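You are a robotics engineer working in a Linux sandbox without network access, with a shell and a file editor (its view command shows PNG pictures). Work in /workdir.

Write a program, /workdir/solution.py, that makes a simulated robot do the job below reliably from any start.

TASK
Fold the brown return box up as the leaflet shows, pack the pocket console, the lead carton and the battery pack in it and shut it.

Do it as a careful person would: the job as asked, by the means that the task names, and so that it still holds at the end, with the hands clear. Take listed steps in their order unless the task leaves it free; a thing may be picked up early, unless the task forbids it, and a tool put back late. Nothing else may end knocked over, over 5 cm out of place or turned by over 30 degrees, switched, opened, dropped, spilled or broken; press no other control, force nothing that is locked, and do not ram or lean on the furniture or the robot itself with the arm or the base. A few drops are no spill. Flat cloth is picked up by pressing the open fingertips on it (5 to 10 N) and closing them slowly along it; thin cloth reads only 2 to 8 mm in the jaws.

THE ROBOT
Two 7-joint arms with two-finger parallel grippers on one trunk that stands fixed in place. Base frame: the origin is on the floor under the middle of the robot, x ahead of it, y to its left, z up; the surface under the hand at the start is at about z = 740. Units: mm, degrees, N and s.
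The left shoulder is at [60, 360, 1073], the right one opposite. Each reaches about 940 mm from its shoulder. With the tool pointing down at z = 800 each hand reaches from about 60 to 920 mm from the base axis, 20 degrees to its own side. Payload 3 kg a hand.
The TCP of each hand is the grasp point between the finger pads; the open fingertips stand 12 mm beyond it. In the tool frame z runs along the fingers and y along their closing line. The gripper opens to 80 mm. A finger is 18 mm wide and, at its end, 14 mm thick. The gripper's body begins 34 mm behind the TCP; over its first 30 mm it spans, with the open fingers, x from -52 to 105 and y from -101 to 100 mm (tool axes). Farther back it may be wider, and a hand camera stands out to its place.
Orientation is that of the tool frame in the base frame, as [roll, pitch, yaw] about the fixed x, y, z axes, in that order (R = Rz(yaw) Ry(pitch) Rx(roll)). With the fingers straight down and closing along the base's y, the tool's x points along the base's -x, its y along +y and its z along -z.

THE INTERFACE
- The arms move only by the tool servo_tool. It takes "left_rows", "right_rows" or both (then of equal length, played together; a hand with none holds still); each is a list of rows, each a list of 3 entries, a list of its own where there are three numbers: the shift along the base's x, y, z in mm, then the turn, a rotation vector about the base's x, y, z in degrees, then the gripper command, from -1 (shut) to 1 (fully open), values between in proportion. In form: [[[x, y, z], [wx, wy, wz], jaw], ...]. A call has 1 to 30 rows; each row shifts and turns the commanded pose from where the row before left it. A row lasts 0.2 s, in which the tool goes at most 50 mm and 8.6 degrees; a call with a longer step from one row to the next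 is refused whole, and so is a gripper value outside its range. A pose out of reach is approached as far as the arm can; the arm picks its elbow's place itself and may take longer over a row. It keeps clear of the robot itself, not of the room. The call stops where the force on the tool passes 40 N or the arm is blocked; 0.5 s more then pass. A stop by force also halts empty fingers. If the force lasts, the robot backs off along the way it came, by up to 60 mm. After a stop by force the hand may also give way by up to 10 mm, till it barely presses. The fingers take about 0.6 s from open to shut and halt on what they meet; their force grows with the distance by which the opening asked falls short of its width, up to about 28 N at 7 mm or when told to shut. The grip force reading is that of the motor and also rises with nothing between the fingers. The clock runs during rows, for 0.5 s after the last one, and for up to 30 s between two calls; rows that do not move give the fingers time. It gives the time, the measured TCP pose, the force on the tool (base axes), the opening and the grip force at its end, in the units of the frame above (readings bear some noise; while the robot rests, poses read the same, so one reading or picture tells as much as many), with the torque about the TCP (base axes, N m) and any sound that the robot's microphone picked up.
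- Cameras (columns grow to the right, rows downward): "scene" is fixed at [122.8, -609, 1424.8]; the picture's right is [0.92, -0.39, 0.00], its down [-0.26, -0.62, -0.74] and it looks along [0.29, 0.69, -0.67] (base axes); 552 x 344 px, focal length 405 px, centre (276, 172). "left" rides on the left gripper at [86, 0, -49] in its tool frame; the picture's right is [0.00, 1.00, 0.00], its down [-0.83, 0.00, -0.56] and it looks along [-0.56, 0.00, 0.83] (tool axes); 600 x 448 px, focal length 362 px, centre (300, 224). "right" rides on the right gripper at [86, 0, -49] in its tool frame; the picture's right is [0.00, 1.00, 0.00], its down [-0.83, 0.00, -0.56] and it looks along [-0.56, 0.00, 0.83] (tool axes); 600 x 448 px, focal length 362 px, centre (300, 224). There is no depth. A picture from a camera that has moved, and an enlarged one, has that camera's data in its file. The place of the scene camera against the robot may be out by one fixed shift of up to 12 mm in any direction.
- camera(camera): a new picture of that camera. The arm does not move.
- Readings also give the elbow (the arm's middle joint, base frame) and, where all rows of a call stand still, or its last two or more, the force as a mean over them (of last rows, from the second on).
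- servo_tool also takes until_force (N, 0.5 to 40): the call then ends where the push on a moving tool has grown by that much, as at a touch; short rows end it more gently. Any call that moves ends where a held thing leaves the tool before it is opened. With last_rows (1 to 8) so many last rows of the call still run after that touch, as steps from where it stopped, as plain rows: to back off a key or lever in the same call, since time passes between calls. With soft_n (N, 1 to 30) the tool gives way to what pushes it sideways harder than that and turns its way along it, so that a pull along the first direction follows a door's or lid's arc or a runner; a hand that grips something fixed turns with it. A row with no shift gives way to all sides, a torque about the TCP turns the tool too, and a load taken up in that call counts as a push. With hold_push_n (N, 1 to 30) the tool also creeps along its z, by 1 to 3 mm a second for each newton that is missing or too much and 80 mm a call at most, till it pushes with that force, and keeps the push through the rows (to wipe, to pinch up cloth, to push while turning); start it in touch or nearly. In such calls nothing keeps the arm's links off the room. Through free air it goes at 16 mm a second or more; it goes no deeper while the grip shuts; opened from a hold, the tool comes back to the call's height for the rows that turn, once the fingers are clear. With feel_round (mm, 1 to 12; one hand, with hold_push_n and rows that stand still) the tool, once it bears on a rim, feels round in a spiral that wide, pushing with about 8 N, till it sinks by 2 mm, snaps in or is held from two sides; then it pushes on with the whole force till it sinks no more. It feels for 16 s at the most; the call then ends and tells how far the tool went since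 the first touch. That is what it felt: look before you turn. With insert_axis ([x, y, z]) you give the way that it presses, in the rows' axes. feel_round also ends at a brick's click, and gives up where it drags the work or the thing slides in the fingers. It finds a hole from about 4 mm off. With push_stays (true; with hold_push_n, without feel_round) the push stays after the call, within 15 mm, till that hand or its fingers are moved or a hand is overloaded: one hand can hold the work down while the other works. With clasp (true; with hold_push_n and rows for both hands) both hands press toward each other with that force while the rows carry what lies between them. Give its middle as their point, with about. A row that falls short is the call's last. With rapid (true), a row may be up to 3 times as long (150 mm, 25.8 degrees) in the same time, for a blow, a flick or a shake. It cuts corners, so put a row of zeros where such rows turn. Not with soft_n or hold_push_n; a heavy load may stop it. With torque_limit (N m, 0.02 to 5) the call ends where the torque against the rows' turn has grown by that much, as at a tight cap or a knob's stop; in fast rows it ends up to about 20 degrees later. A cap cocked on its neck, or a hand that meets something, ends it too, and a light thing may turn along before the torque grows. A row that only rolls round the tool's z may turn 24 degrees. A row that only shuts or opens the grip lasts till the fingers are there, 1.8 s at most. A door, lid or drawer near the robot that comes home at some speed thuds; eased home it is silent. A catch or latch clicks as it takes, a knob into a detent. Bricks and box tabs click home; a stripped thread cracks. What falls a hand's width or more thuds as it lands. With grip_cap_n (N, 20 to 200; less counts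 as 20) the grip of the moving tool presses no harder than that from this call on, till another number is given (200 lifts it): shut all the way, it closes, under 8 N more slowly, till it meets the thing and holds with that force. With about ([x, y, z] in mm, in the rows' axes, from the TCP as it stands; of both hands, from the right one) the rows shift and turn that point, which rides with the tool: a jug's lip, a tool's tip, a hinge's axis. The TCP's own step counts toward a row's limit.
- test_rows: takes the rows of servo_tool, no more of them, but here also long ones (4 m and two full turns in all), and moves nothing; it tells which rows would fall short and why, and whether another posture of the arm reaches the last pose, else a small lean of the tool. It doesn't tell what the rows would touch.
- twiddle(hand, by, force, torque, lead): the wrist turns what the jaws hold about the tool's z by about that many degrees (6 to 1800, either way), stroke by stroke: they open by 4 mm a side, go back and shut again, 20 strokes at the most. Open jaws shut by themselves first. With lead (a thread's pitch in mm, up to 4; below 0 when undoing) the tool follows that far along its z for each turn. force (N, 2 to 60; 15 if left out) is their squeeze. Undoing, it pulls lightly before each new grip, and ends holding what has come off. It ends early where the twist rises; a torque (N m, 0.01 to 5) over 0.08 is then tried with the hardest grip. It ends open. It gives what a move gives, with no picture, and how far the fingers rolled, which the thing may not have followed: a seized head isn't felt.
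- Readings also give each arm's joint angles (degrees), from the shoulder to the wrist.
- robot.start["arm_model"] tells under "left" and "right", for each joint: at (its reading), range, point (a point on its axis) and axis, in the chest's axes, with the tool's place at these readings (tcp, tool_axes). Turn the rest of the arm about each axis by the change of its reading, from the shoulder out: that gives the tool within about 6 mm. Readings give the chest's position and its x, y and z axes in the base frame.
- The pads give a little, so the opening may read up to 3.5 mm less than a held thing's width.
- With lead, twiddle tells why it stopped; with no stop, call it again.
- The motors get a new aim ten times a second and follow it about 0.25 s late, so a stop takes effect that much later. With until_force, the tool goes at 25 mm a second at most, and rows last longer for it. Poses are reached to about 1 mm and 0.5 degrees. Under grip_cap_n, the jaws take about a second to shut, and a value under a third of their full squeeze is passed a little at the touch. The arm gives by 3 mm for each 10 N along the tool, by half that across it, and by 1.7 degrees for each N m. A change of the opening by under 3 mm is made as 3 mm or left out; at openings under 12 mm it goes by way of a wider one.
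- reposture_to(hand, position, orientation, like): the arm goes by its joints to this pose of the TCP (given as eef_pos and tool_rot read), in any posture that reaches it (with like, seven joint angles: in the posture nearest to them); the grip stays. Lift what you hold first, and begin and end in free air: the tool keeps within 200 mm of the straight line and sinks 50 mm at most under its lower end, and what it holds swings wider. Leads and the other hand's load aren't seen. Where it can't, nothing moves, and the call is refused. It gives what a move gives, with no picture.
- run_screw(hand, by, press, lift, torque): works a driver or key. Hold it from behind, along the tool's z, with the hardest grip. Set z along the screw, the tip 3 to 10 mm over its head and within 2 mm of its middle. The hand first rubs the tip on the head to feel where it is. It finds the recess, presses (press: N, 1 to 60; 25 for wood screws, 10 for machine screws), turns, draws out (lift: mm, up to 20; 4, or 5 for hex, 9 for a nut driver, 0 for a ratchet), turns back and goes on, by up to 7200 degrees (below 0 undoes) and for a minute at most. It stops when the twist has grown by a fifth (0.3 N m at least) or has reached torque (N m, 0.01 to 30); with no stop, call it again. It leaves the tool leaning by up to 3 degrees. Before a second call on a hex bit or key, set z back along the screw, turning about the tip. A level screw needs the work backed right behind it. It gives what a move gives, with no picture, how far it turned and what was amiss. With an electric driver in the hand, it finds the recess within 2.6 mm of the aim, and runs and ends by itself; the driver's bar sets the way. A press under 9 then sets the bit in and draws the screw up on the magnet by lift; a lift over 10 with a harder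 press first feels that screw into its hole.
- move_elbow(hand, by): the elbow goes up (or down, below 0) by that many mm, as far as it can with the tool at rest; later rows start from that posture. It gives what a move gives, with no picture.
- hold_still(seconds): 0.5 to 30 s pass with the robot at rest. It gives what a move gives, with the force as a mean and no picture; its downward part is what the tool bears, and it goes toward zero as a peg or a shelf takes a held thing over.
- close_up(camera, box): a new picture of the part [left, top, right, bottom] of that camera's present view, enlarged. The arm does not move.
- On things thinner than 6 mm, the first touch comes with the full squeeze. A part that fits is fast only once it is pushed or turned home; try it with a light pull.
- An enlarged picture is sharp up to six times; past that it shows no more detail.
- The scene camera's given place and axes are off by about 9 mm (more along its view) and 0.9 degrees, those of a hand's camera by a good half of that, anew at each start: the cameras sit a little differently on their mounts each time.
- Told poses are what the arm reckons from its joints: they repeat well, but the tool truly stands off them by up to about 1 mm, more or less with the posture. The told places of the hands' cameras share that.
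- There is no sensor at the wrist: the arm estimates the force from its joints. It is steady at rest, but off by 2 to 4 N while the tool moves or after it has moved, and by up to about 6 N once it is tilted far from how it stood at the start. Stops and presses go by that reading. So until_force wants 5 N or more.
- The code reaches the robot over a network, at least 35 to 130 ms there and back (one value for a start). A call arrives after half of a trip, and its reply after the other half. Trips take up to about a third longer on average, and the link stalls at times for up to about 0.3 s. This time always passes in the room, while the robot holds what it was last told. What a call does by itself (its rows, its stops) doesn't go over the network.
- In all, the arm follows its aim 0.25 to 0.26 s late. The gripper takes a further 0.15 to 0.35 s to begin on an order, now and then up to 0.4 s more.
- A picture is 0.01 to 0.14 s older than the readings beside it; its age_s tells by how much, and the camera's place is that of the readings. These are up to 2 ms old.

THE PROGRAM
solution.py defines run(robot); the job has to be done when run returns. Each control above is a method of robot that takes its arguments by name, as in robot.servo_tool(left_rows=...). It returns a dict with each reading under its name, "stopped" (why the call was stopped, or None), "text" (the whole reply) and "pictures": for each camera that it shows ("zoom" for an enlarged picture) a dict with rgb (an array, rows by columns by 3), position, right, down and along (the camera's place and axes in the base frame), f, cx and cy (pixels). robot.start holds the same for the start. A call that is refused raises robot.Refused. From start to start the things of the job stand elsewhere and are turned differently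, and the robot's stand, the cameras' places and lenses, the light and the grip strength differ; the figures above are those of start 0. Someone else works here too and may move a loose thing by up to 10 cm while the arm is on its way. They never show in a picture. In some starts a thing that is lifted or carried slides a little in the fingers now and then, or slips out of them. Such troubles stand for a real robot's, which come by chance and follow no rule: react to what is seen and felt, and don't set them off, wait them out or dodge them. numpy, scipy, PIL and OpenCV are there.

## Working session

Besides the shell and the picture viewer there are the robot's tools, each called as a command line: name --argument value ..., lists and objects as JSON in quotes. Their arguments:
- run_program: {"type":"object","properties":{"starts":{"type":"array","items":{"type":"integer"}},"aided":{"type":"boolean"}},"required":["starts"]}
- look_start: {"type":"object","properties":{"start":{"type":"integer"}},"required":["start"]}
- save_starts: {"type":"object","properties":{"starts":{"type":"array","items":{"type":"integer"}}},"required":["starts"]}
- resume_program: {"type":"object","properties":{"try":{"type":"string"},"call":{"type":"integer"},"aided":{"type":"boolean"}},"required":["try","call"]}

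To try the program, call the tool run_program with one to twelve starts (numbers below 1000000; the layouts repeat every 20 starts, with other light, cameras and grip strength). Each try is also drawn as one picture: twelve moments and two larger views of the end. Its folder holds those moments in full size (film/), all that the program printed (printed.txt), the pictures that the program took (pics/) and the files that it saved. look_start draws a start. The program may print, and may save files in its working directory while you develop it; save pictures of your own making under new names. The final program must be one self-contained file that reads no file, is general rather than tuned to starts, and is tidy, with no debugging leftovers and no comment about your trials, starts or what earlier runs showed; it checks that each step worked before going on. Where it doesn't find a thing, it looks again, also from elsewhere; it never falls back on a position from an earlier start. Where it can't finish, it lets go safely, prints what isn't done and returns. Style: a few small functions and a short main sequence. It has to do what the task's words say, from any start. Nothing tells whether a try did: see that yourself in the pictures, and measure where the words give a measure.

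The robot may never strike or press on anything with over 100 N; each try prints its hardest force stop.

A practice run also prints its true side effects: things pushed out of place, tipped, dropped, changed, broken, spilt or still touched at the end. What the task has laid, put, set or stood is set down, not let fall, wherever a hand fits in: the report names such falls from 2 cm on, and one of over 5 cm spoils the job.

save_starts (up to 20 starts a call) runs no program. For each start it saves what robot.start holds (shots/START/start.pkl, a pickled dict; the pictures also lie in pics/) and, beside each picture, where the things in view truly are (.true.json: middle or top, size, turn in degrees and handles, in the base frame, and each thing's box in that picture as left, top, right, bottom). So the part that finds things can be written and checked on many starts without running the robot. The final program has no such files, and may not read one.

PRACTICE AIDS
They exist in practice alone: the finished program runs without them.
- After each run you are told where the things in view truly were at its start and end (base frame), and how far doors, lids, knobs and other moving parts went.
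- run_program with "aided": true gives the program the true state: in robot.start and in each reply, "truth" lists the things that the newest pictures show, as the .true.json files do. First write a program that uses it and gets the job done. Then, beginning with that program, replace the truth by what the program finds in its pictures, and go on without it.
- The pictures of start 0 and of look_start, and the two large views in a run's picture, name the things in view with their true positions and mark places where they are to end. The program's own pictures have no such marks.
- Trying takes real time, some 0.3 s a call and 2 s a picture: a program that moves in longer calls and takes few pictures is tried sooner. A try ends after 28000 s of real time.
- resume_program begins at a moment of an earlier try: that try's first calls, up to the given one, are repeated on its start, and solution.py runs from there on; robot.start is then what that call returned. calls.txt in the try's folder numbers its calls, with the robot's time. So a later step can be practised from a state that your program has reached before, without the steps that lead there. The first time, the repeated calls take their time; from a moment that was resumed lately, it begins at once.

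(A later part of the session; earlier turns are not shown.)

run_program --starts '[4,5,6,7]' --aided true

```text
start 4: the program ran to its end; ended at 406 s after 209 calls; force stops 3, the hardest at 49 N; side effects: parcel front is still touched; parcel inner is still touched; picture: runs/091_start4/film.png
truly, at the start (base frame, mm): brown return box middle [469.0, 257.0, 741.0], turned -19.0 degrees; pocket console middle [434.0, -201.0, 757.0], turned -15.0 degrees; brown return box inside top [469.0, 259.0, 743.0], turned -19.0 degrees; lead carton middle [462.0, -116.0, 758.0], turned -22.0 degrees; battery pack middle [489.0, -35.0, 756.0], turned -12.0 degrees; order board middle [459.0, -125.0, 744.0], turned -18.0 degrees; brown return box back wall middle [502.0, 354.0, 741.0], turned to -0.0 degrees (shut 90.0, open 0.0); brown return box left back ear middle [387.0, 393.0, 741.0], turned to 0.0 degrees (shut 90.0, open 0.0); brown return box left side middle [353.0, 297.0, 741.0], turned to 0.0 degrees (shut 90.0, open 0.0); brown return box lid middle [534.0, 445.0, 741.0], turned to 0.0 degrees (shut 90.0, open 0.0); brown return box left lid wing middle [430.0, 485.0, 741.0], turned to 0.0 degrees (shut 90.0, open 0.0); brown return box right back ear middle [617.0, 313.0, 741.0], turned to 0.0 degrees (shut 90.0, open 0.0); brown return box right side middle [584.0, 217.0, 741.0], turned to 0.0 degrees (shut 90.0, open 0.0); brown return box front wall middle [435.0, 160.0, 741.0], turned to -0.0 degrees (shut 90.0, open 0.0); brown return box right lid wing middle [640.0, 412.0, 741.0], turned to 0.0 degrees (shut 90.0, open 0.0); brown return box inner wall middle [416.0, 106.0, 741.0], turned to -0.0 degrees (shut 90.0,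 open 0.0)
truly, at the end (base frame, mm): brown return box middle [181.0, -58.0, 955.0], turned 64.0 degrees; pocket console middle [434.0, -201.0, 757.0], turned -15.0 degrees; lead carton middle [462.0, -116.0, 758.0], turned -22.0 degrees; battery pack middle [489.0, -35.0, 756.0], turned -12.0 degrees; brown return box left front ear middle [215.0, -154.0, 974.0], turned to 89.6 degrees (shut 90.0, open 0.0); brown return box inner wall middle [242.0, -92.0, 982.0], turned to 100.2 degrees (shut 90.0, open 0.0); brown return box front wall middle [248.0, -95.0, 981.0], turned to 89.6 degrees (shut 90.0, open 0.0); brown return box wall top middle [244.0, -96.0, 1006.0], turned to 80.2 degrees (shut 90.0, open 0.0); brown return box left side middle [137.0, -147.0, 970.0], turned to 88.7 degrees (shut 90.0, open 0.0); brown return box right side middle [222.0, 25.0, 991.0], turned to 89.4 degrees (shut 90.0, open 0.0); brown return box back wall middle [89.0, -13.0, 954.0], turned to -2.5 degrees (shut 90.0, open 0.0); brown return box lid middle [3.0, 29.0, 965.0], turned to 11.7 degrees (shut 90.0, open 0.0); brown return box right lid wing middle [49.0, 129.0, 977.0], turned to 0.7 degrees (shut 90.0, open 0.0); order board middle [459.0, -125.0, 744.0], turned -18.0 degrees; box leaflet middle [789.0, 293.0, 873.0], turned -87.0 degrees
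truly, parts that move: brown return box back wall turns from 90 (shut) to 0 (open) degrees: -0 at the start, -6.8 to 0.6 on the way, -2.5 at the end; brown return box left back ear turns from 90 (shut) to 0 (open) degrees: 0 at the start, -25.3 to 145 on the way, 83.1 at the end; brown return box left side turns from 90 (shut) to 0 (open) degrees: 0 at the start, 0 to 146.9 on the way, 88.7 at the end; brown return box lid turns from 90 (shut) to 0 (open) degrees: 0 at the start, 0 to 38.4 on the way, 11.7 at the end; brown return box left lid wing turns from 90 (shut) to 0 (open) degrees: 0 at the start, 0 to 0.1 on the way, 0.1 at the end; brown return box right back ear turns from 90 (shut) to 0 (open) degrees: 0 at the start, -55.3 to 145.6 on the way, 82.8 at the end; brown return box right side turns from 90 (shut) to 0 (open) degrees: 0 at the start, 0 to 154.4 on the way, 89.4 at the end; brown return box front wall turns from 90 (shut) to 0 (open) degrees: -0 at the start, -0.6 to 90.1 on the way, 89.6 at the end

start 5: the program ran to its end; ended at 438 s after 221 calls; force stops 1, the hardest at 56 N; side effects: none; picture: runs/091_start5/film.png
truly, at the start (base frame, mm): brown return box middle [469.0, 63.0, 741.0], turned -12.0 degrees; pocket console middle [431.0, -269.0, 757.0], turned -72.0 degrees; brown return box inside top [469.0, 65.0, 743.0], turned -12.0 degrees; lead carton middle [518.0, -245.0, 758.0], turned -79.0 degrees; battery pack middle [600.0, -223.0, 756.0], turned -69.0 degrees; order board middle [508.0, -248.0, 744.0], turned -75.0 degrees; brown return box front wall middle [448.0, -37.0, 741.0], turned to -0.0 degrees (shut 90.0, open 0.0); brown return box back wall middle [491.0, 163.0, 741.0],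 turned to -0.0 degrees (shut 90.0, open 0.0); brown return box right side middle [589.0, 38.0, 741.0], turned to 0.0 degrees (shut 90.0, open 0.0); brown return box wall top middle [442.0, -65.0, 741.0], turned to -0.0 degrees (shut 90.0, open 0.0); brown return box left side middle [350.0, 89.0, 741.0], turned to 0.0 degrees (shut 90.0, open 0.0); brown return box right front ear middle [567.0, -62.0, 741.0], turned to -0.0 degrees (shut 90.0, open 0.0); brown return box right back ear middle [610.0, 137.0, 741.0], turned to 0.0 degrees (shut 90.0, open 0.0); brown return box inner wall middle [436.0, -93.0, 741.0], turned to -0.0 degrees (shut 90.0, open 0.0); brown return box left front ear middle [328.0, -11.0, 741.0], turned to -0.0 degrees (shut 90.0, open 0.0); brown return box left back ear middle [371.0, 188.0, 741.0], turned to 0.0 degrees (shut 90.0, open 0.0)
truly, at the end (base frame, mm): brown return box middle [376.0, -468.0, 744.0], turned 25.0 degrees; pocket console middle [431.0, -269.0, 757.0], turned -72.0 degrees; brown return box inside top [376.0, -467.0, 746.0], turned 25.0 degrees; lead carton middle [518.0, -245.0, 758.0], turned -79.0 degrees; battery pack middle [600.0, -223.0, 756.0], turned -69.0 degrees; brown return box right lid wing middle [391.0, -242.0, 785.0], turned to 0.7 degrees (shut 90.0, open 0.0); brown return box right back ear middle [405.0, -373.0, 784.0], turned to 82.6 degrees (shut 90.0, open 0.0); order board middle [508.0, -248.0, 744.0], turned -75.0 degrees; brown return box lid middle [292.0, -291.0, 773.0], turned to 12.5 degrees (shut 90.0, open 0.0); brown return box lid flap middle [252.0, -211.0, 798.0], turned to 0.9 degrees (shut 90.0, open 0.0); brown return box right side middle [463.0, -431.0, 779.0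], turned to 88.7 degrees (shut 90.0, open 0.0); brown return box back wall middle [333.0, -376.0, 752.0], turned to -2.1 degrees (shut 90.0, open 0.0); brown return box left back ear middle [280.0, -431.0, 770.0], turned to 82.3 degrees (shut 90.0, open 0.0); brown return box wall top middle [405.0, -541.0, 788.0], turned to 79.7 degrees (shut 90.0, open 0.0); brown return box left lid wing middle [190.0, -335.0, 763.0], turned to 1.2 degrees (shut 90.0, open 0.0); brown return box inner wall middle [405.0, -534.0, 765.0], turned to 99.4 degrees (shut 90.0, open 0.0)
truly, parts that move: brown return box front wall turns from 90 (shut) to 0 (open) degrees: -0 at the start, -0.7 to 90.6 on the way, 89.5 at the end; brown return box back wall turns from 90 (shut) to 0 (open) degrees: -0 at the start, -7.7 to 0.2 on the way, -2.1 at the end; brown return box right side turns from 90 (shut) to 0 (open) degrees: 0 at the start, 0 to 154.1 on the way, 88.7 at the end; brown return box wall top turns from 90 (shut) to 0 (open) degrees: -0 at the start, -0.1 to 90.5 on the way, 79.7 at the end; brown return box left side turns from 90 (shut) to 0 (open) degrees: 0 at the start, 0 to 147 on the way, 88.7 at the end; brown return box right front ear turns from 90 (shut) to 0 (open) degrees: -0 at the start, -56.8 to 144.8 on the way, 89.6 at the end; brown return box right back ear turns from 90 (shut) to 0 (open) degrees: 0 at the start, -55.4 to 145.4 on the way, 82.6 at the end; brown return box inner wall turns from 90 (shut) to 0 (open) degrees: -0 at the start, -0 to 109.1 on the way, 99.4 at the end

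start 6: the program ran to its end; ended at 471 s after 239 calls; force stops 1, the hardest at 54 N; side effects: none; picture: runs/091_start6/film.png
truly, at the start (base frame, mm): brown return box middle [492.0, 3.0, 741.0], turned 4.0 degrees; pocket console middle [436.0, -417.0, 757.0], turned 14.0 degrees; lead carton middle [418.0, -329.0, 758.0], turned 7.0 degrees; battery pack middle [401.0, -246.0, 756.0], turned 17.0 degrees; brown return box right side middle [614.0, 12.0, 741.0], turned to 0.0 degrees (shut 90.0, open 0.0); brown return box right back ear middle [606.0, 113.0, 741.0], turned to 0.0 degrees (shut 90.0, open 0.0); box leaflet middle [874.0, 36.0, 873.0], turned -80.0 degrees; brown return box right front ear middle [621.0, -91.0, 741.0], turned to -0.0 degrees (shut 90.0, open 0.0); brown return box back wall middle [485.0, 105.0, 741.0], turned to -0.0 degrees (shut 90.0, open 0.0); brown return box right lid wing middle [589.0, 213.0, 741.0], turned to 0.0 degrees (shut 90.0, open 0.0); brown return box front wall middle [499.0, -99.0, 741.0], turned to -0.0 degrees (shut 90.0, open 0.0); brown return box wall top middle [501.0, -128.0, 741.0], turned to -0.0 degrees (shut 90.0, open 0.0); brown return box inner wall middle [503.0, -156.0, 741.0], turned to -0.0 degrees (shut 90.0, open 0.0); order board middle [420.0, -339.0, 744.0], turned 11.0 degrees; brown return box lid middle [478.0, 202.0, 741.0], turned to 0.0 degrees (shut 90.0, open 0.0); brown return box left side middle [370.0, -6.0, 741.0], turned to 0.0 degrees (shut 90.0, open 0.0)
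truly, at the end (base frame, mm): brown return box middle [62.0, -424.0, 56.0], turned 112.0 degrees; pocket console middle [436.0, -417.0, 757.0], turned 14.0 degrees; brown return box inside top [63.0, -423.0, 54.0], turned 112.0 degrees; lead carton middle [418.0, -329.0, 758.0], turned 7.0 degrees; battery pack middle [401.0, -246.0, 756.0], turned 17.0 degrees; order board middle [420.0, -339.0, 744.0], turned 11.0 degrees; red power lead middle [626.0, -624.0, 743.0]
truly, parts that move: brown return box right side turns from 90 (shut) to 0 (open) degrees: 0 at the start, 0 to 154 on the way, 90 at the end; brown return box right back ear turns from 90 (shut) to 0 (open) degrees: 0 at the start, -54.9 to 145.1 on the way, 81.2 at the end; brown return box right front ear turns from 90 (shut) to 0 (open) degrees: -0 at the start, -56.3 to 144.9 on the way, 89.5 at the end; brown return box back wall turns from 90 (shut) to 0 (open) degrees: -0 at the start, -19.9 to 0.2 on the way, -13.3 at the end; brown return box right lid wing turns from 90 (shut) to 0 (open) degrees: 0 at the start, 0 to 0.8 on the way, 0.8 at the end; brown return box front wall turns from 90 (shut) to 0 (open) degrees: -0 at the start, -0.7 to 90.5 on the way, 49.8 at the end; brown return box wall top turns from 90 (shut) to 0 (open) degrees: -0 at the start, -0.1 to 96.7 on the way, 46.6 at the end; brown return box inner wall turns from 90 (shut) to 0 (open) degrees: -0 at the start, -0 to 119.6 on the way, 70.6 at the end

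start 7: the program ran to its end; ended at 1020 s after 486 calls; force stops 0; side effects: none; picture: runs/091_start7/film.png
truly, at the start (base frame, mm): brown return box middle [567.0, 226.0, 741.0], turned 12.0 degrees; pocket console middle [650.0, -214.0, 757.0], turned 83.0 degrees; brown return box inside top [566.0, 228.0, 743.0], turned 12.0 degrees; lead carton middle [561.0, -198.0, 758.0], turned 76.0 degrees; battery pack middle [477.0, -184.0, 756.0], turned 86.0 degrees; order board middle [571.0, -200.0, 744.0], turned 80.0 degrees; brown return box back wall middle [546.0, 326.0, 741.0], turned to -0.0 degrees (shut 90.0, open 0.0); brown return box right back ear middle [666.0, 350.0, 741.0], turned to 0.0 degrees (shut 90.0, open 0.0); brown return box lid middle [527.0, 421.0, 741.0], turned to 0.0 degrees (shut 90.0, open 0.0); brown return box right lid wing middle [636.0, 447.0, 741.0], turned to 0.0 degrees (shut 90.0, open 0.0); brown return box right side middle [686.0, 250.0, 741.0], turned to 0.0 degrees (shut 90.0, open 0.0); brown return box left back ear middle [427.0, 301.0, 741.0], turned to 0.0 degrees (shut 90.0, open 0.0); brown return box left lid wing middle [417.0, 402.0, 741.0], turned to 0.0 degrees (shut 90.0, open 0.0); brown return box left side middle [447.0, 202.0, 741.0], turned to 0.0 degrees (shut 90.0, open 0.0); red power lead middle [726.0, -474.0, 743.0]; brown return box lid flap middle [509.0, 512.0, 741.0], turned to 0.0 degrees (shut 90.0, open 0.0)
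truly, at the end (base frame, mm): brown return box middle [531.0, 121.0, 741.0], turned 5.0 degrees; brown return box inside top [531.0, 123.0, 743.0], turned 5.0 degrees; brown return box wall top middle [537.0, 48.0, 792.0], turned to 91.2 degrees (shut 90.0, open 0.0); brown return box lid middle [530.0, 128.0, 790.0], turned to 94.2 degrees (shut 90.0, open 0.0); brown return box front wall middle [538.0, 45.0, 767.0], turned to 89.4 degrees (shut 90.0, open 0.0); brown return box inner wall middle [537.0, 52.0, 767.0], turned to 88.0 degrees (shut 90.0, open 0.0); brown return box lid flap middle [537.0, 56.0, 767.0], turned to 85.5 degrees (shut 90.0, open 0.0); order board middle [571.0, -200.0, 744.0], turned 80.0 degrees; brown return box back wall middle [524.0, 198.0, 767.0], turned to 87.6 degrees (shut 90.0, open 0.0); brown return box left lid wing middle [439.0, 117.0, 771.0], turned to 90.2 degrees (shut 90.0, open 0.0); brown return box right lid wing middle [622.0, 134.0, 771.0], turned to 89.6 degrees (shut 90.0, open 0.0); brown return box left side middle [435.0, 112.0, 767.0], turned to 90.1 degrees (shut 90.0, open 0.0); brown return box right side middle [627.0, 130.0, 767.0], turned to 89.6 degrees (shut 90.0, open 0.0)
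truly, parts that move: brown return box back wall turns from 90 (shut) to 0 (open) degrees: -0 at the start, -1.4 to 90.5 on the way, 87.6 at the end; brown return box right back ear turns from 90 (shut) to 0 (open) degrees: 0 at the start, -55 to 145.1 on the way, 89.5 at the end; brown return box lid turns from 90 (shut) to 0 (open) degrees: 0 at the start, -0.2 to 94.2 on the way, 94.2 at the end; brown return box right lid wing turns from 90 (shut) to 0 (open) degrees: 0 at the start, 0 to 158.8 on the way, 89.6 at the end; brown return box right side turns from 90 (shut) to 0 (open) degrees: 0 at the start, 0 to 153.9 on the way, 89.6 at the end; brown return box left back ear turns from 90 (shut) to 0 (open) degrees: 0 at the start, -25.2 to 144.8 on the way, 89.5 at the end; brown return box left lid wing turns from 90 (shut) to 0 (open) degrees: 0 at the start, 0 to 154.7 on the way, 90.2 at the end; brown return box left side turns from 90 (shut) to 0 (open) degrees: 0 at the start, 0 to 146.8 on the way, 90.1 at the end
```

```bash
cd /workdir && ./ll 4; python3 tmp/arm.py 15 $(ls runs | tail -4)
```

```text
#### 091_start4
|=0 @0|#21 (468,257,-19) 
=1 @21|#29 (447,296,-16) 
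=2 @29| #48 l:the arm was blocked (arm near the other arm) <look:502>|PRINT Looking again: a move was stopped: stopped in row 3 (left hand): the arm was blocked (arm |#57 ns=32|#79 ns=19 fs=32|#100 fs=91|#118 ns=87
=3 @118|#140 | #152 r:JOLT49 <fold_ear:785>| #154 l:JOLT40 <fold_ear:788>|PRINT Looking again: a move was stopped: stopped in row 19 (left hand): the force on the tool pa|#164 (460,310,-12) F37 fs=85 ffe=68
=4 @164|#179 top=30(16) inner=4(16)|PRINT Looking again: the front wall is not doubled over| #200 r:JOLT40 <let_go:1168>| J (1,1,-13,125,-10,76,-20) (61,14,-6,118,8,38,-21) E (148,376,1387) (142,-230,1361) P (496,480,1002) (410,151,980)| #208 right SHORT (row 11: joint 2, 4 at its end (1 is at the shoulder); short by 38.0 mm and 1.0 degrees) the left upper arm leant on s <look:502>| J (6,-6,-7,130,-6,80,-10) (-5,-99,62,174,74,97,-62) E (108,365,1396) (-251,-260,1063) P (471,381,1025) (221,-142,981)|PRINT Looking again: the right hand fell short|#208 (264,-63,-24) err[ 83.   -5.  -87.6] ns=89 fs=89 front=90(56) top=80(-2) inner=100(2) back=-2 lid=12(0)|#209 gave up  (-78,-29)|
#### 091_start5
|=0 @0|#21 (469,63,-12) 
=1 @21|#29 
=2 @29|#51 ns=32|#73 ns=21 fs=33|#93 fs=91|#112 ns=87
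=3 @112|#132 |#154 
=4 @154|#174 top=31(26) inner=3(7)|PRINT Looking again: the front wall is not doubled over| #197 r:JOLT56 <let_go:1168>| #208 left SHORT (row 11: the arm is stretched; short by 39.0 mm and 1.0 degrees) <look:502>| J (50,63,10,26,8,109,46) (29,-46,-68,153,-38,58,-77) E (252,106,1145) (-83,-528,1314) P (443,-253,1024) (376,-565,970)|PRINT Looking again: the left hand fell short| #209 left SHORT (row 1: the arm is stretched; short by 8.0 mm and 0.0 degrees) <look:501/let_go:1167>| J (50,63,10,25,8,110,47) (29,-46,-68,153,-38,58,-77) E (252,106,1145) (-83,-528,1314) P (443,-253,1028) (376,-565,970)| #210 heard: thud <look:501/let_go:1164>| #214 left SHORT (row 2: the arm is stretched; short by 8.0 mm and 1.0 degrees) <look:502>| J (50,63,10,25,8,110,46) (39,-75,-68,135,-54,91,-74) E (255,107,1143) (-122,-607,1185) P (449,-248,1027) (356,-662,1050)|PRINT Looking again: the left hand fell short| #218 left SHORT (row 1: the arm is stretched; short by 8.0 mm and 0.0 degrees) <look:501/let_go:1167>| J (50,63,10,24,8,110,46) (46,-77,-64,114,-55,106,-82) E (255,107,1143) (-93,-627,1182) P (449,-247,1031) (335,-760,1130)| #220 left SHORT (row 1: the arm is stretched; short by 35.0 mm and 0.0 degrees) <look:502>| J (50,63,10,25,8,110,46) (44,-79,-65,120,-56,103,-79) E (254,107,1145) (-104,-626,1169) P (448,-248,1030) (339,-739,1100)|PRINT Looking again: the left hand fell short|#220 (429,-405,-12) err[ 53.   63.  -37.2] fs=89 front=90(104) top=80(88) inner=99(92) back=-2 lid=12(0)|#221 gave up  (-38,-73)|
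#### 091_start6
|=0 @0|#20 (492,2,4) 
=1 @20|#28 (499,52,-3) |#38 
=2 @38|#61 ns=32|#84 ns=19 fs=36|#104 fs=91|#125 ns=87
=3 @125|#149 |#171 
=4 @171|#191 top=32(21) inner=3(13)|PRINT Looking again: the front wall is not doubled over| #212 r:JOLT54 <let_go:1168>| #228 the right upper arm leant on something, up to 13 N r:left-tool <look:502>| J (53,42,13,63,10,91,51) (-21,-32,-28,159,-12,59,-150) E (209,131,1252) (-50,-359,1380) P (342,-279,1024) (278,-590,979)| #230 left SHORT (row 5: the arm would meet the other arm; short by 14.0 mm and 3.0 degrees) <look:502>| J (65,35,12,78,18,64,92) (-21,-30,-29,160,-11,58,-150) E (147,127,1285) (-45,-361,1382) P (191,-366,1025) (277,-589,970)|PRINT Looking again: the left hand fell short| #231 left SHORT (row 1: the arm would meet the other arm; short by 9.0 mm and 0.0 degrees) <look:501/let_go:1167>| J (65,35,13,78,18,64,92) (-21,-30,-29,160,-11,58,-150) E (147,128,1285) (-46,-361,1382) P (191,-366,1028) (277,-589,970)| #233 heard: thud <look:501/let_go:1168>| #236 left SHORT (row 3: the arm is stretched; short by 35.0 mm and 1.0 degrees) <look:502>| J (70,64,11,29,13,84,99) (-16,4,-38,128,6,59,-169) E (156,55,1142) (131,-433,1383) P (220,-434,1027) (360,-749,971)|PRINT Looking again: the left hand fell short| #237 left SHORT (row 2: the arm is stretched; short by 13.0 mm and 0.0 degrees) <look:501/let_go:1167>| J (70,63,12,28,13,85,99) (-16,4,-38,128,6,59,-169) E (156,56,1146) (131,-433,1383) P (220,-431,1038) (360,-749,971)|#239 (257,-513,27) err[195.5 -88.5 -84.7] front=50(7) top=47(0) inner=71(0) back=-13(0) lid=7(0) nw=-7(0)|FAILED the box is not seen clearly|
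#### 091_start7
|=0 @0|#21 (566,225,12) 
=1 @21|#29 (547,221,0) |#37 (536,218,-4) 
=2 @37|#58 ns=31|#80 ns=18 fs=33|#98 fs=91|#116 ns=87
=3 @116|#137 |#156 
=4 @156|#174 ns=84(88) top=31(16)|#206 ns=90 front=89 top=92(88) inner=88(92)
=5 @206|#216 (518,121,3) 
=6 @216|#245 flap=56
=7 @245|#268 |#292 |#320 |#344 fw=33(29)|#366 fw=94|#382 nw=91 fw=90
=8 @382|#404 back=36 lid=6 flap=38
=9 @404|#408 |#424 |#440 |#457 
=10 @457| #472 MOVED  console (0,-3,0)| #472 MOVED d carton (1,-3,0)| #472 MOVED ery pack (0,-3,-1)| #473 MOVED  console (0,2,0)| #473 MOVED d carton (0,2,0)| #473 MOVED ery pack (1,2,0)| #474 MOVED d carton (0,2,0)| #475 MOVED d carton (0,-2,0)|#486 back=88 lid=94(122) flap=86
=11 @486|
## 091_start4
  ymax 754 flange 159 <let_go:1168> elbow moves 2 repostures 3 max swivel 111 326
## 091_start5
  ymax 490 elbow 129 <look:502> elbow moves 4 repostures 8 max swivel 61 281
## 091_start6
  235 <look:502> 1 cam-upper sw 20 11
  ymax 466 elbow 6 <survey:516> elbow moves 8 repostures 8 max swivel 41 291
## 091_start7
  ymax 677 flange 467 <shut:1132/swing_lid_over:1091> elbow moves 0 repostures 4 max swivel 70 65
```

```bash
cd /workdir && sed -n '785p;788p;1164p;1167p;1168p' prog.py; python3 tmp/arm.py all 091_start5 | sed -n '/^18[5-9]\|^19[0-7]/p' | cut -c1-60; sed -n '186,198p' runs/091_start5/calls.txt | tr '\n' ' '; python3 tmp/arm.py all 091_start4 | sed -n '/^4[6-8] \|^15[0-4] /p' | cut -c1-150
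cat > solution.py <<'E'
def run(robot):
    s=robot.start
    with open('log.txt','w') as f:
        print([l for l in s['text'].split('\n') if not l.startswith(('left','chest'))],file=f)
        for k in range(3):
            r=robot.hold_still(seconds=.5); print(r['right_opening'],r['right_finger_force'],file=f)
E
```

```text
    if job.arms.grip(hand, 0) < 1:
    job.arms.go(hand, *map(at, np.linspace(start, 145, 10)))
                arms.grip(hand, min(arms.opening(hand) + 12, 80))
            arms.go(hand, up, mm=15)
            arms.go(hand, shifted(up, (0, SIDE[hand] * 100, 30)))
185 servo_ <roll_strip:846> (26,30,-8,133,88,48,23) (46,22,0
186 servo_ <roll_strip:847> (26,30,-8,133,88,48,23) (45,25,0
187 hold_s <roll_strip:848/wait:294> (26,30,-8,133,88,48,23)
188 servo_ <roll_strip:849> (25,30,-8,133,87,48,23) (65,27,-
189 servo_ <roll_strip:849> (25,30,-8,133,87,48,23) (77,32,-
190 servo_ <roll_strip:850> (25,30,-8,133,87,48,23) (76,32,-
191 servo_ <roll_strip:850> (25,30,-7,133,87,48,23) (76,32,-
192 servo_ <> (25,29,-7,134,87,47,24) (76,32,-26,131,35,24,2
193 servo_ <seat_tabs:859> (25,29,-7,134,87,47,24) (75,32,-2
194 servo_ <seat_tabs:860> (25,29,-7,134,87,47,24) (75,32,-2
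195 servo_ <seat_tabs:861> (25,29,-7,134,87,47,24) (75,32,-2
196 servo_ <let_go:1167> (25,29,-7,134,86,47,24) (86,15,-40,
197 servo_ <let_go:1168> (26,28,-7,134,86,48,26) (86,9,-43,1
186 379.0 s servo_tool 187 383.6 s hold_still 188 386.4 s servo_tool 189 388.9 s servo_tool 190 390.6 s servo_tool 191 392.2 s servo_tool 192 393.5 s servo_tool 193 394.8 s servo_tool 194 395.6 s servo_tool 195 397.3 s servo_tool 196 399.7 s servo_tool 197 400.9 s servo_tool 198 402.4 s reposture_to 46 servo_ <pry_up:696> (-13,24,13,144,49,32,27) (62,48,8,93,-8,30,-1) sw 28 -20 gap 4 cam-hand y 503 elbow
47 servo_ <pry_up:697> (-13,24,13,144,49,32,27) (66,47,7,94,-9,29,4) sw 28 -18 gap 46 hand-hand y 503 elbow
48 servo_ <look:502> (-3,14,3,147,49,39,30) (65,40,9,96,-9,34,3) sw 4 -20 gap 47 cam-hand y 480 flange
150 servo_ <fold_ear:784> (-5,32,-17,127,44,51,17) (44,46,7,94,-13,39,-2) sw -43 -18 gap 129 cam-hand y 658 flange
151 servo_ <fold_ear:784> (-5,32,-17,127,44,51,17) (43,46,7,94,-13,39,-2) sw -43 -19 gap 207 cam-hand y 658 flange
152 servo_ <fold_ear:785> (-5,32,-17,128,44,51,17) (44,46,7,94,-13,39,-1) sw -43 -17 gap 207 cam-hand y 658 flange
153 servo_ <fold_ear:785> (-5,32,-17,127,45,51,17) (42,47,9,93,-12,40,-4) sw -43 -23 gap 207 cam-hand y 659 flange
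154 servo_ <fold_ear:788> (-5,32,-17,127,45,51,18) (64,58,-12,73,12,49,106) sw -42 26 gap 92 cam-cam y 658 flange
```

```bash
cd /workdir; ls; wc -l src/*.py; cat solution.py; cat harness.py
```

```text
__pycache__
build.sh
dev.py
harness.py
l
l2
ll
pics
pm
prog.py
runs
shots
solution.py
src
start0
tmp
  125 src/a_geometry.py
  171 src/b_arms.py
  165 src/c_seeing.py
  191 src/d_job.py
  299 src/e_folding.py
  192 src/f_packing.py
   54 src/g_main.py
 1197 total
def run(robot):
    s=robot.start
    with open('log.txt','w') as f:
        print([l for l in s['text'].split('\n') if not l.startswith(('left','chest'))],file=f)
        for k in range(3):
            r=robot.hold_still(seconds=.5); print(r['right_opening'],r['right_finger_force'],file=f)
"""Development wrapper: logs estimates against the truth, checks clearances, saves the job for resuming."""
import json,re,sys,pickle,time,itertools,traceback,os
import numpy as np, prog
from prog import *
np.set_printoptions(precision=1,suppress=True,linewidth=200)
def log(*a):
    with open('log.txt','a') as f: print(*a,file=f)
NAMES={'left side':'near side','right side':'far side','left front ear':'near front ear','right front ear':'far front ear','left back ear':'near back ear','right back ear':'far back ear','front wall':'front','wall top':'top','inner wall':'inner','back wall':'back','lid':'lid','left lid wing':'near wing','right lid wing':'far wing','lid flap':'flap'}
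ABBR={v:(''.join(w[0] for w in v.split()) if ' ' in v else v) for v in NAMES.values()}
BOXES=[((-10,10),None,(-34,12)),((-21,21),(-102,102),(-100,-34)),((-52,-21),(-18,18),(-85,-47)),((70,108),(-18,18),(-100,-52)),((-45,45),(-45,45),(-260,-100))]
def boxes(gap): return [np.array([x,y or (-gap/2-20,gap/2+20),z],float) for x,y,z in BOXES]
def cloud(gap): return np.concatenate([np.array(list(itertools.product(*[np.linspace(a,b,int((b-a)/15)+2) for a,b in B]))) for B in boxes(gap)])
CL=cloud(40); LOW=np.concatenate([list(itertools.product(*B)) for B in boxes(0)[1:]])
def apart(a,b):
    q=(CL@a.R.T+a.p-b.p)@b.R
    return min(np.linalg.norm(np.maximum(np.maximum(B[:,0]-q,q-B[:,1]),0),axis=1).min() for B in boxes(b.gap))
class Proxy:
    def __init__(s,robot,first=0): s._r=robot; s.n=first; s.T={}; s.seen=set(); s.start=robot.start; s.Refused=robot.Refused; s.t=0; s.note(robot.start); s.job=None; s.trace=False; s.peak=0
    def note(s,r):
        if isinstance(r,dict):
            for t in r.get('truth',[]):
                old=s.T.get(t['name'])
                if old and 'centre' in t and not t['name'].startswith('brown') and 'centre' in old:
                    d=np.subtract(t['centre'],old['centre'])
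                    if np.abs(d).max()>1.5 and not(t['name'] in [i.name for i in ITEMS] and 'pack' in where() and 'pick' not in where() and 'find' not in where()): log(f' #{s.n} MOVED',t['name'][-8:],I(d))
                s.T[t['name']]=t; s.seen.add(t['name'])
            s.t=r.get('time_s',s.t)
    def __getattr__(s,name):
        f=getattr(s._r,name)
        def call(**kw):
            s.n+=1; r=f(**kw); s.note(r)
            if name=='move_elbow': r['text']=r['text'].replace('out of reach','')
            if name!='camera' and 'left_force' in r:
                with open('joints.txt','a') as jf: print(json.dumps([s.n,name,where(),r['left_joint angles'],r['right_joint angles'],r['left_elbow'],r['right_elbow']]),file=jf)
                s.peak=max(s.peak,*(np.linalg.norm(r[h+'_force']) for h in HANDS))
                if r.get('stopped') or 'out of reach' in r['text'] or r.get('heard'):
                    txt=' '.join(l for l in r['text'].split('\n') if 'out of reach' in l or not l.startswith(('left','right','chest','time_s','stops so far')))
                    for x,y in ((r'stopped in row \d+ \((.)\w+ hand\): ',r'\1:'),(r'the force on the tool passed its limit at (\d+) N \(.*?\)',r'JOLT\1'),(r'; the commanded pose.*',''),('the held thing left the tool','left-tool'),('the force on the tool changed by as much as was asked','touch'),(r' hand out of reach, approached as far as the arm can: rows? [-\d, ]*',' SHORT ')): txt=re.sub(x,y,txt)
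                    if 'touch' not in txt and 'click, click' not in txt and not('left-tool' in txt and 'seat_tabs' in where()) and not('left-tool' in txt and 'roll_strip' in where()): log(f' #{s.n}',txt[:130],where())
                    if 'out of reach' in r['text'] or 'leant' in r['text']: log(' J',I(r['left_joint angles']),I(r['right_joint angles']),'E',I(r['left_elbow']),I(r['right_elbow']),'P',I(r['left_eef_pos']),I(r['right_eef_pos']))
            return r
        return call
def where(): return '<'+'/'.join(f'{f.name}:{f.lineno}' for f in traceback.extract_stack() if f.filename.endswith('prog.py') and f.name not in('move','go','press','grip','trim','run','<lambda>','travel','shoot_from','recovering','stand_up') and not f.name.startswith('fold_') or f.name in('fold_ear','fold_back_wall','fold_flap'))+'>'
LAST={}; LASTP=np.zeros(3); CLOSE=[-1]
def angles(P,est=None,changed=False):
    out=[]
    for k,v in NAMES.items():
        t=P.T.get('brown return box '+k); seen='brown return box '+k in P.seen
        e=est.get(v,0) if est else 0
        if seen:
            same=abs(LAST.get(k,0)-t['now'])<2
            if same and (changed or (est and (abs(e-t['now'])<7 or ' ear' in v or v in('top','inner')))): continue
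            LAST[k]=t['now']
        if seen and (changed or abs(t['now'])>1.5 or abs(e)>1.5) and not(' ear' in v and est and (t['now']<5 or 78<t['now']<92)): out.append(f"{ABBR[v]}={t['now']:.0f}"+(f"({e:.0f})" if est and abs(e-t['now'])>3.5 else ''))
    return ' '.join(out)
def I(x): return '('+','.join(f'{v:.0f}' for v in x)+')'
def peek(job,tag,cam='scene'):
    P=job.robot; P.seen=set(); P.camera(camera=cam); a=job.arms; b=P.T.get('brown return box')
    log(f'#{P.n} {tag}',*[f'{h[0]}:{I(a.at(h).p)} F{I(a.force(h))} o{a.opening(h):.0f}' for h in HANDS if a.at(h).p[2]<228],angles(P,None,True),b and I(to_frame(a.place,b['centre'])[:2]))
_rows=Arms.rows
def rows(self,hand,poses):
    self.pending=getattr(self,'pending',{}); self.pending[hand]=[self.aim[hand]]+list(poses); return _rows(self,hand,poses)
Arms.rows=rows
_note=Arms.note
def note(self,reply):
    pend=getattr(self,'pending',{}); self.pending={}
    if pend:
        n=len(next(iter(pend.values()))); L,R=[pend.get(h,[self.aim[h]]*n) for h in HANDS]
        d=min((apart(l,r) for l,r in list(zip(L,R))[::-2] if np.linalg.norm(l.p-r.p)<330),default=99)
        z=min((LOW@p.R.T+p.p)[:,2].min()-TABLE for ps in pend.values() for p in ps)
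        if d<CLOSE[0] or z<5: log(f'  #{self.robot.n} CLOSE hands {d:.0f} table {z:.0f}',where())
    _note(self,reply)
Arms.note=note
_look=Job.look
def report(job,tag):
    P=job.robot; b=P.T.get('brown return box')
    e=(place_of(job.box)-[*b['centre'][:2],b['yaw']]) if b else [0]; e=f' err{e}' if np.abs(e).max()>3.2 else ''
    pl=place_of(job.box); moved=np.abs(pl-LASTP).max()>8; LASTP[:]=pl
    log(f'#{P.n}'+(f' {I(pl)}' if moved else '')+e+(f' F{P.peak:.0f}' if P.peak>31 else ''),angles(P,job.box) if b else {ABBR[k]:round(v) for k,v in job.box.items() if k in ABBR}); P.peak=0
    if JLOG[0]: log('   J',I(job.arms.now['left_joint angles']),I(job.arms.now['right_joint angles']))
JLOG=[0]
def look(job,*a,**k):
    job.robot.seen=set()
    try: return _look(job,*a,**k)
    finally: report(job,' look')
Job.look=look
TROUBLES=[0,4]
def _print(*a):
    log('PRINT',' '.join(map(str,a))[:90]); TROUBLES[0]+=1
    if TROUBLES[0]>=TROUBLES[1]: raise SystemExit
prog.print=_print
def watch(*names,cam='scene'):
    """peek after these functions of the program"""
    for name in names:
        def wrap(f,name=name):
            def g(*a,**k):
                r=f(*a,**k); peek(JOB[0],name+(f' -> {r}' if r is not None else ''),cam); return r
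            return g
        setattr(prog,name,wrap(getattr(prog,name)))
JOB=[None]
def play(robot,first=0,last=99,resume=None,before=None):
    P=Proxy(robot); job=None
    if resume:
        saved=pickle.load(open(f'/workdir/runs/{resume}/job{first}.pkl','rb')); P.n=saved.pop('n'); aim=saved.pop('aim'); P.start={**saved.pop('start'),**P.start}
        job=Job(P); job.__dict__.update(saved); job.arms.wait(.5); job.arms.aim=aim; job.arms.place=place_of(job.box)
    else: job=Job(P)
    JOB[0]=job
    if before: before(job)
    for k,(name,step) in list(enumerate(STEPS))[first:last]:
        pickle.dump({**{a:b for a,b in job.__dict__.items() if a not in('robot','arms')},'n':P.n,'aim':job.arms.aim,'start':{a:b for a,b in P.start.items() if a not in('pictures','truth')}},open(f'job{k}.pkl','wb'))
        log(f'== {k} {name} from call {P.n}')
        try: step(job)
        except (Trouble,robot.Refused) as e: log('FAILED',e); return job
        except SystemExit: peek(job,'gave up'); return job
        if k==0: report(job,'survey')
    k=min(last,len(STEPS)); pickle.dump({**{a:b for a,b in job.__dict__.items() if a not in('robot','arms')},'n':P.n,'aim':job.arms.aim,'start':{a:b for a,b in P.start.items() if a not in('pictures','truth')}},open(f'job{k}.pkl','wb'))
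    log(f'== {k} end at call {P.n}'); return job

def trace(*names,cam='scene'):
    """peek after every arm call made directly by these functions"""
    for m in ('go','move','grip','wait','travel'):
        def wrap(f,m=m):
            def g(self,*a,**k):
                r=f(self,*a,**k); fr=sys._getframe(1)
                if fr.f_code.co_name in names: peek(JOB[0],f'{fr.f_code.co_name}:{fr.f_lineno}',cam)
                return r
            return g
        setattr(Arms,m,wrap(getattr(Arms,m)))

def fine(job,tag,*keys):
    P=job.robot; P.seen=set(); P.camera(camera='scene'); a=job.arms; inv={v:k for k,v in NAMES.items()}
    log(tag,'r',a.at('right').p,I(a.force('right')),a.opening('right'),a.now['right_finger_force'],[P.T['brown return box '+inv[k]]['now'] if 'brown return box '+inv[k] in P.seen else None for k in keys])

_trim=Arms.trim
def trim(self,carrying=False,**goals):
    if TRIM[0]: log(f'  #{self.robot.n} trim',*[f'{h[0]}{self.at(h).p-g.p} {np.linalg.norm(turn_between(g.R,self.at(h).R)):.1f}' for h,g in goals.items()])
    _trim(self,carrying,**goals)
Arms.trim=trim; TRIM=[0]

_locate=prog.locate
def locate(job,item,shot):
    st=_locate(job,item,shot); t=job.robot.T.get(item.name)
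    if LOCATE[0] or not st and shot.picture['position'][2]<TABLE+200:
        log(f'  #{job.robot.n} locate {item.name[:7]}',st and (I(to_frame(job.arms.place,to_base(place_of(st),(0,0,0)))[:2]),round(st['yaw']-job.arms.place[2]),st['floor']),
            st and t and np.array([st['x']-t['centre'][0],st['y']-t['centre'][1],wrap(st['yaw']-t['yaw'],180)]))
    return st
prog.locate=locate; LOCATE=[0]

def snap(job,k):
    P=job.robot
    pickle.dump({**{a:b for a,b in job.__dict__.items() if a not in('robot','arms')},'n':P.n,'aim':job.arms.aim,'start':{a:b for a,b in P.start.items() if a not in('pictures','truth')}},open(f'job{k}.pkl','wb'))
    log('snap',k,'at',P.n)
```

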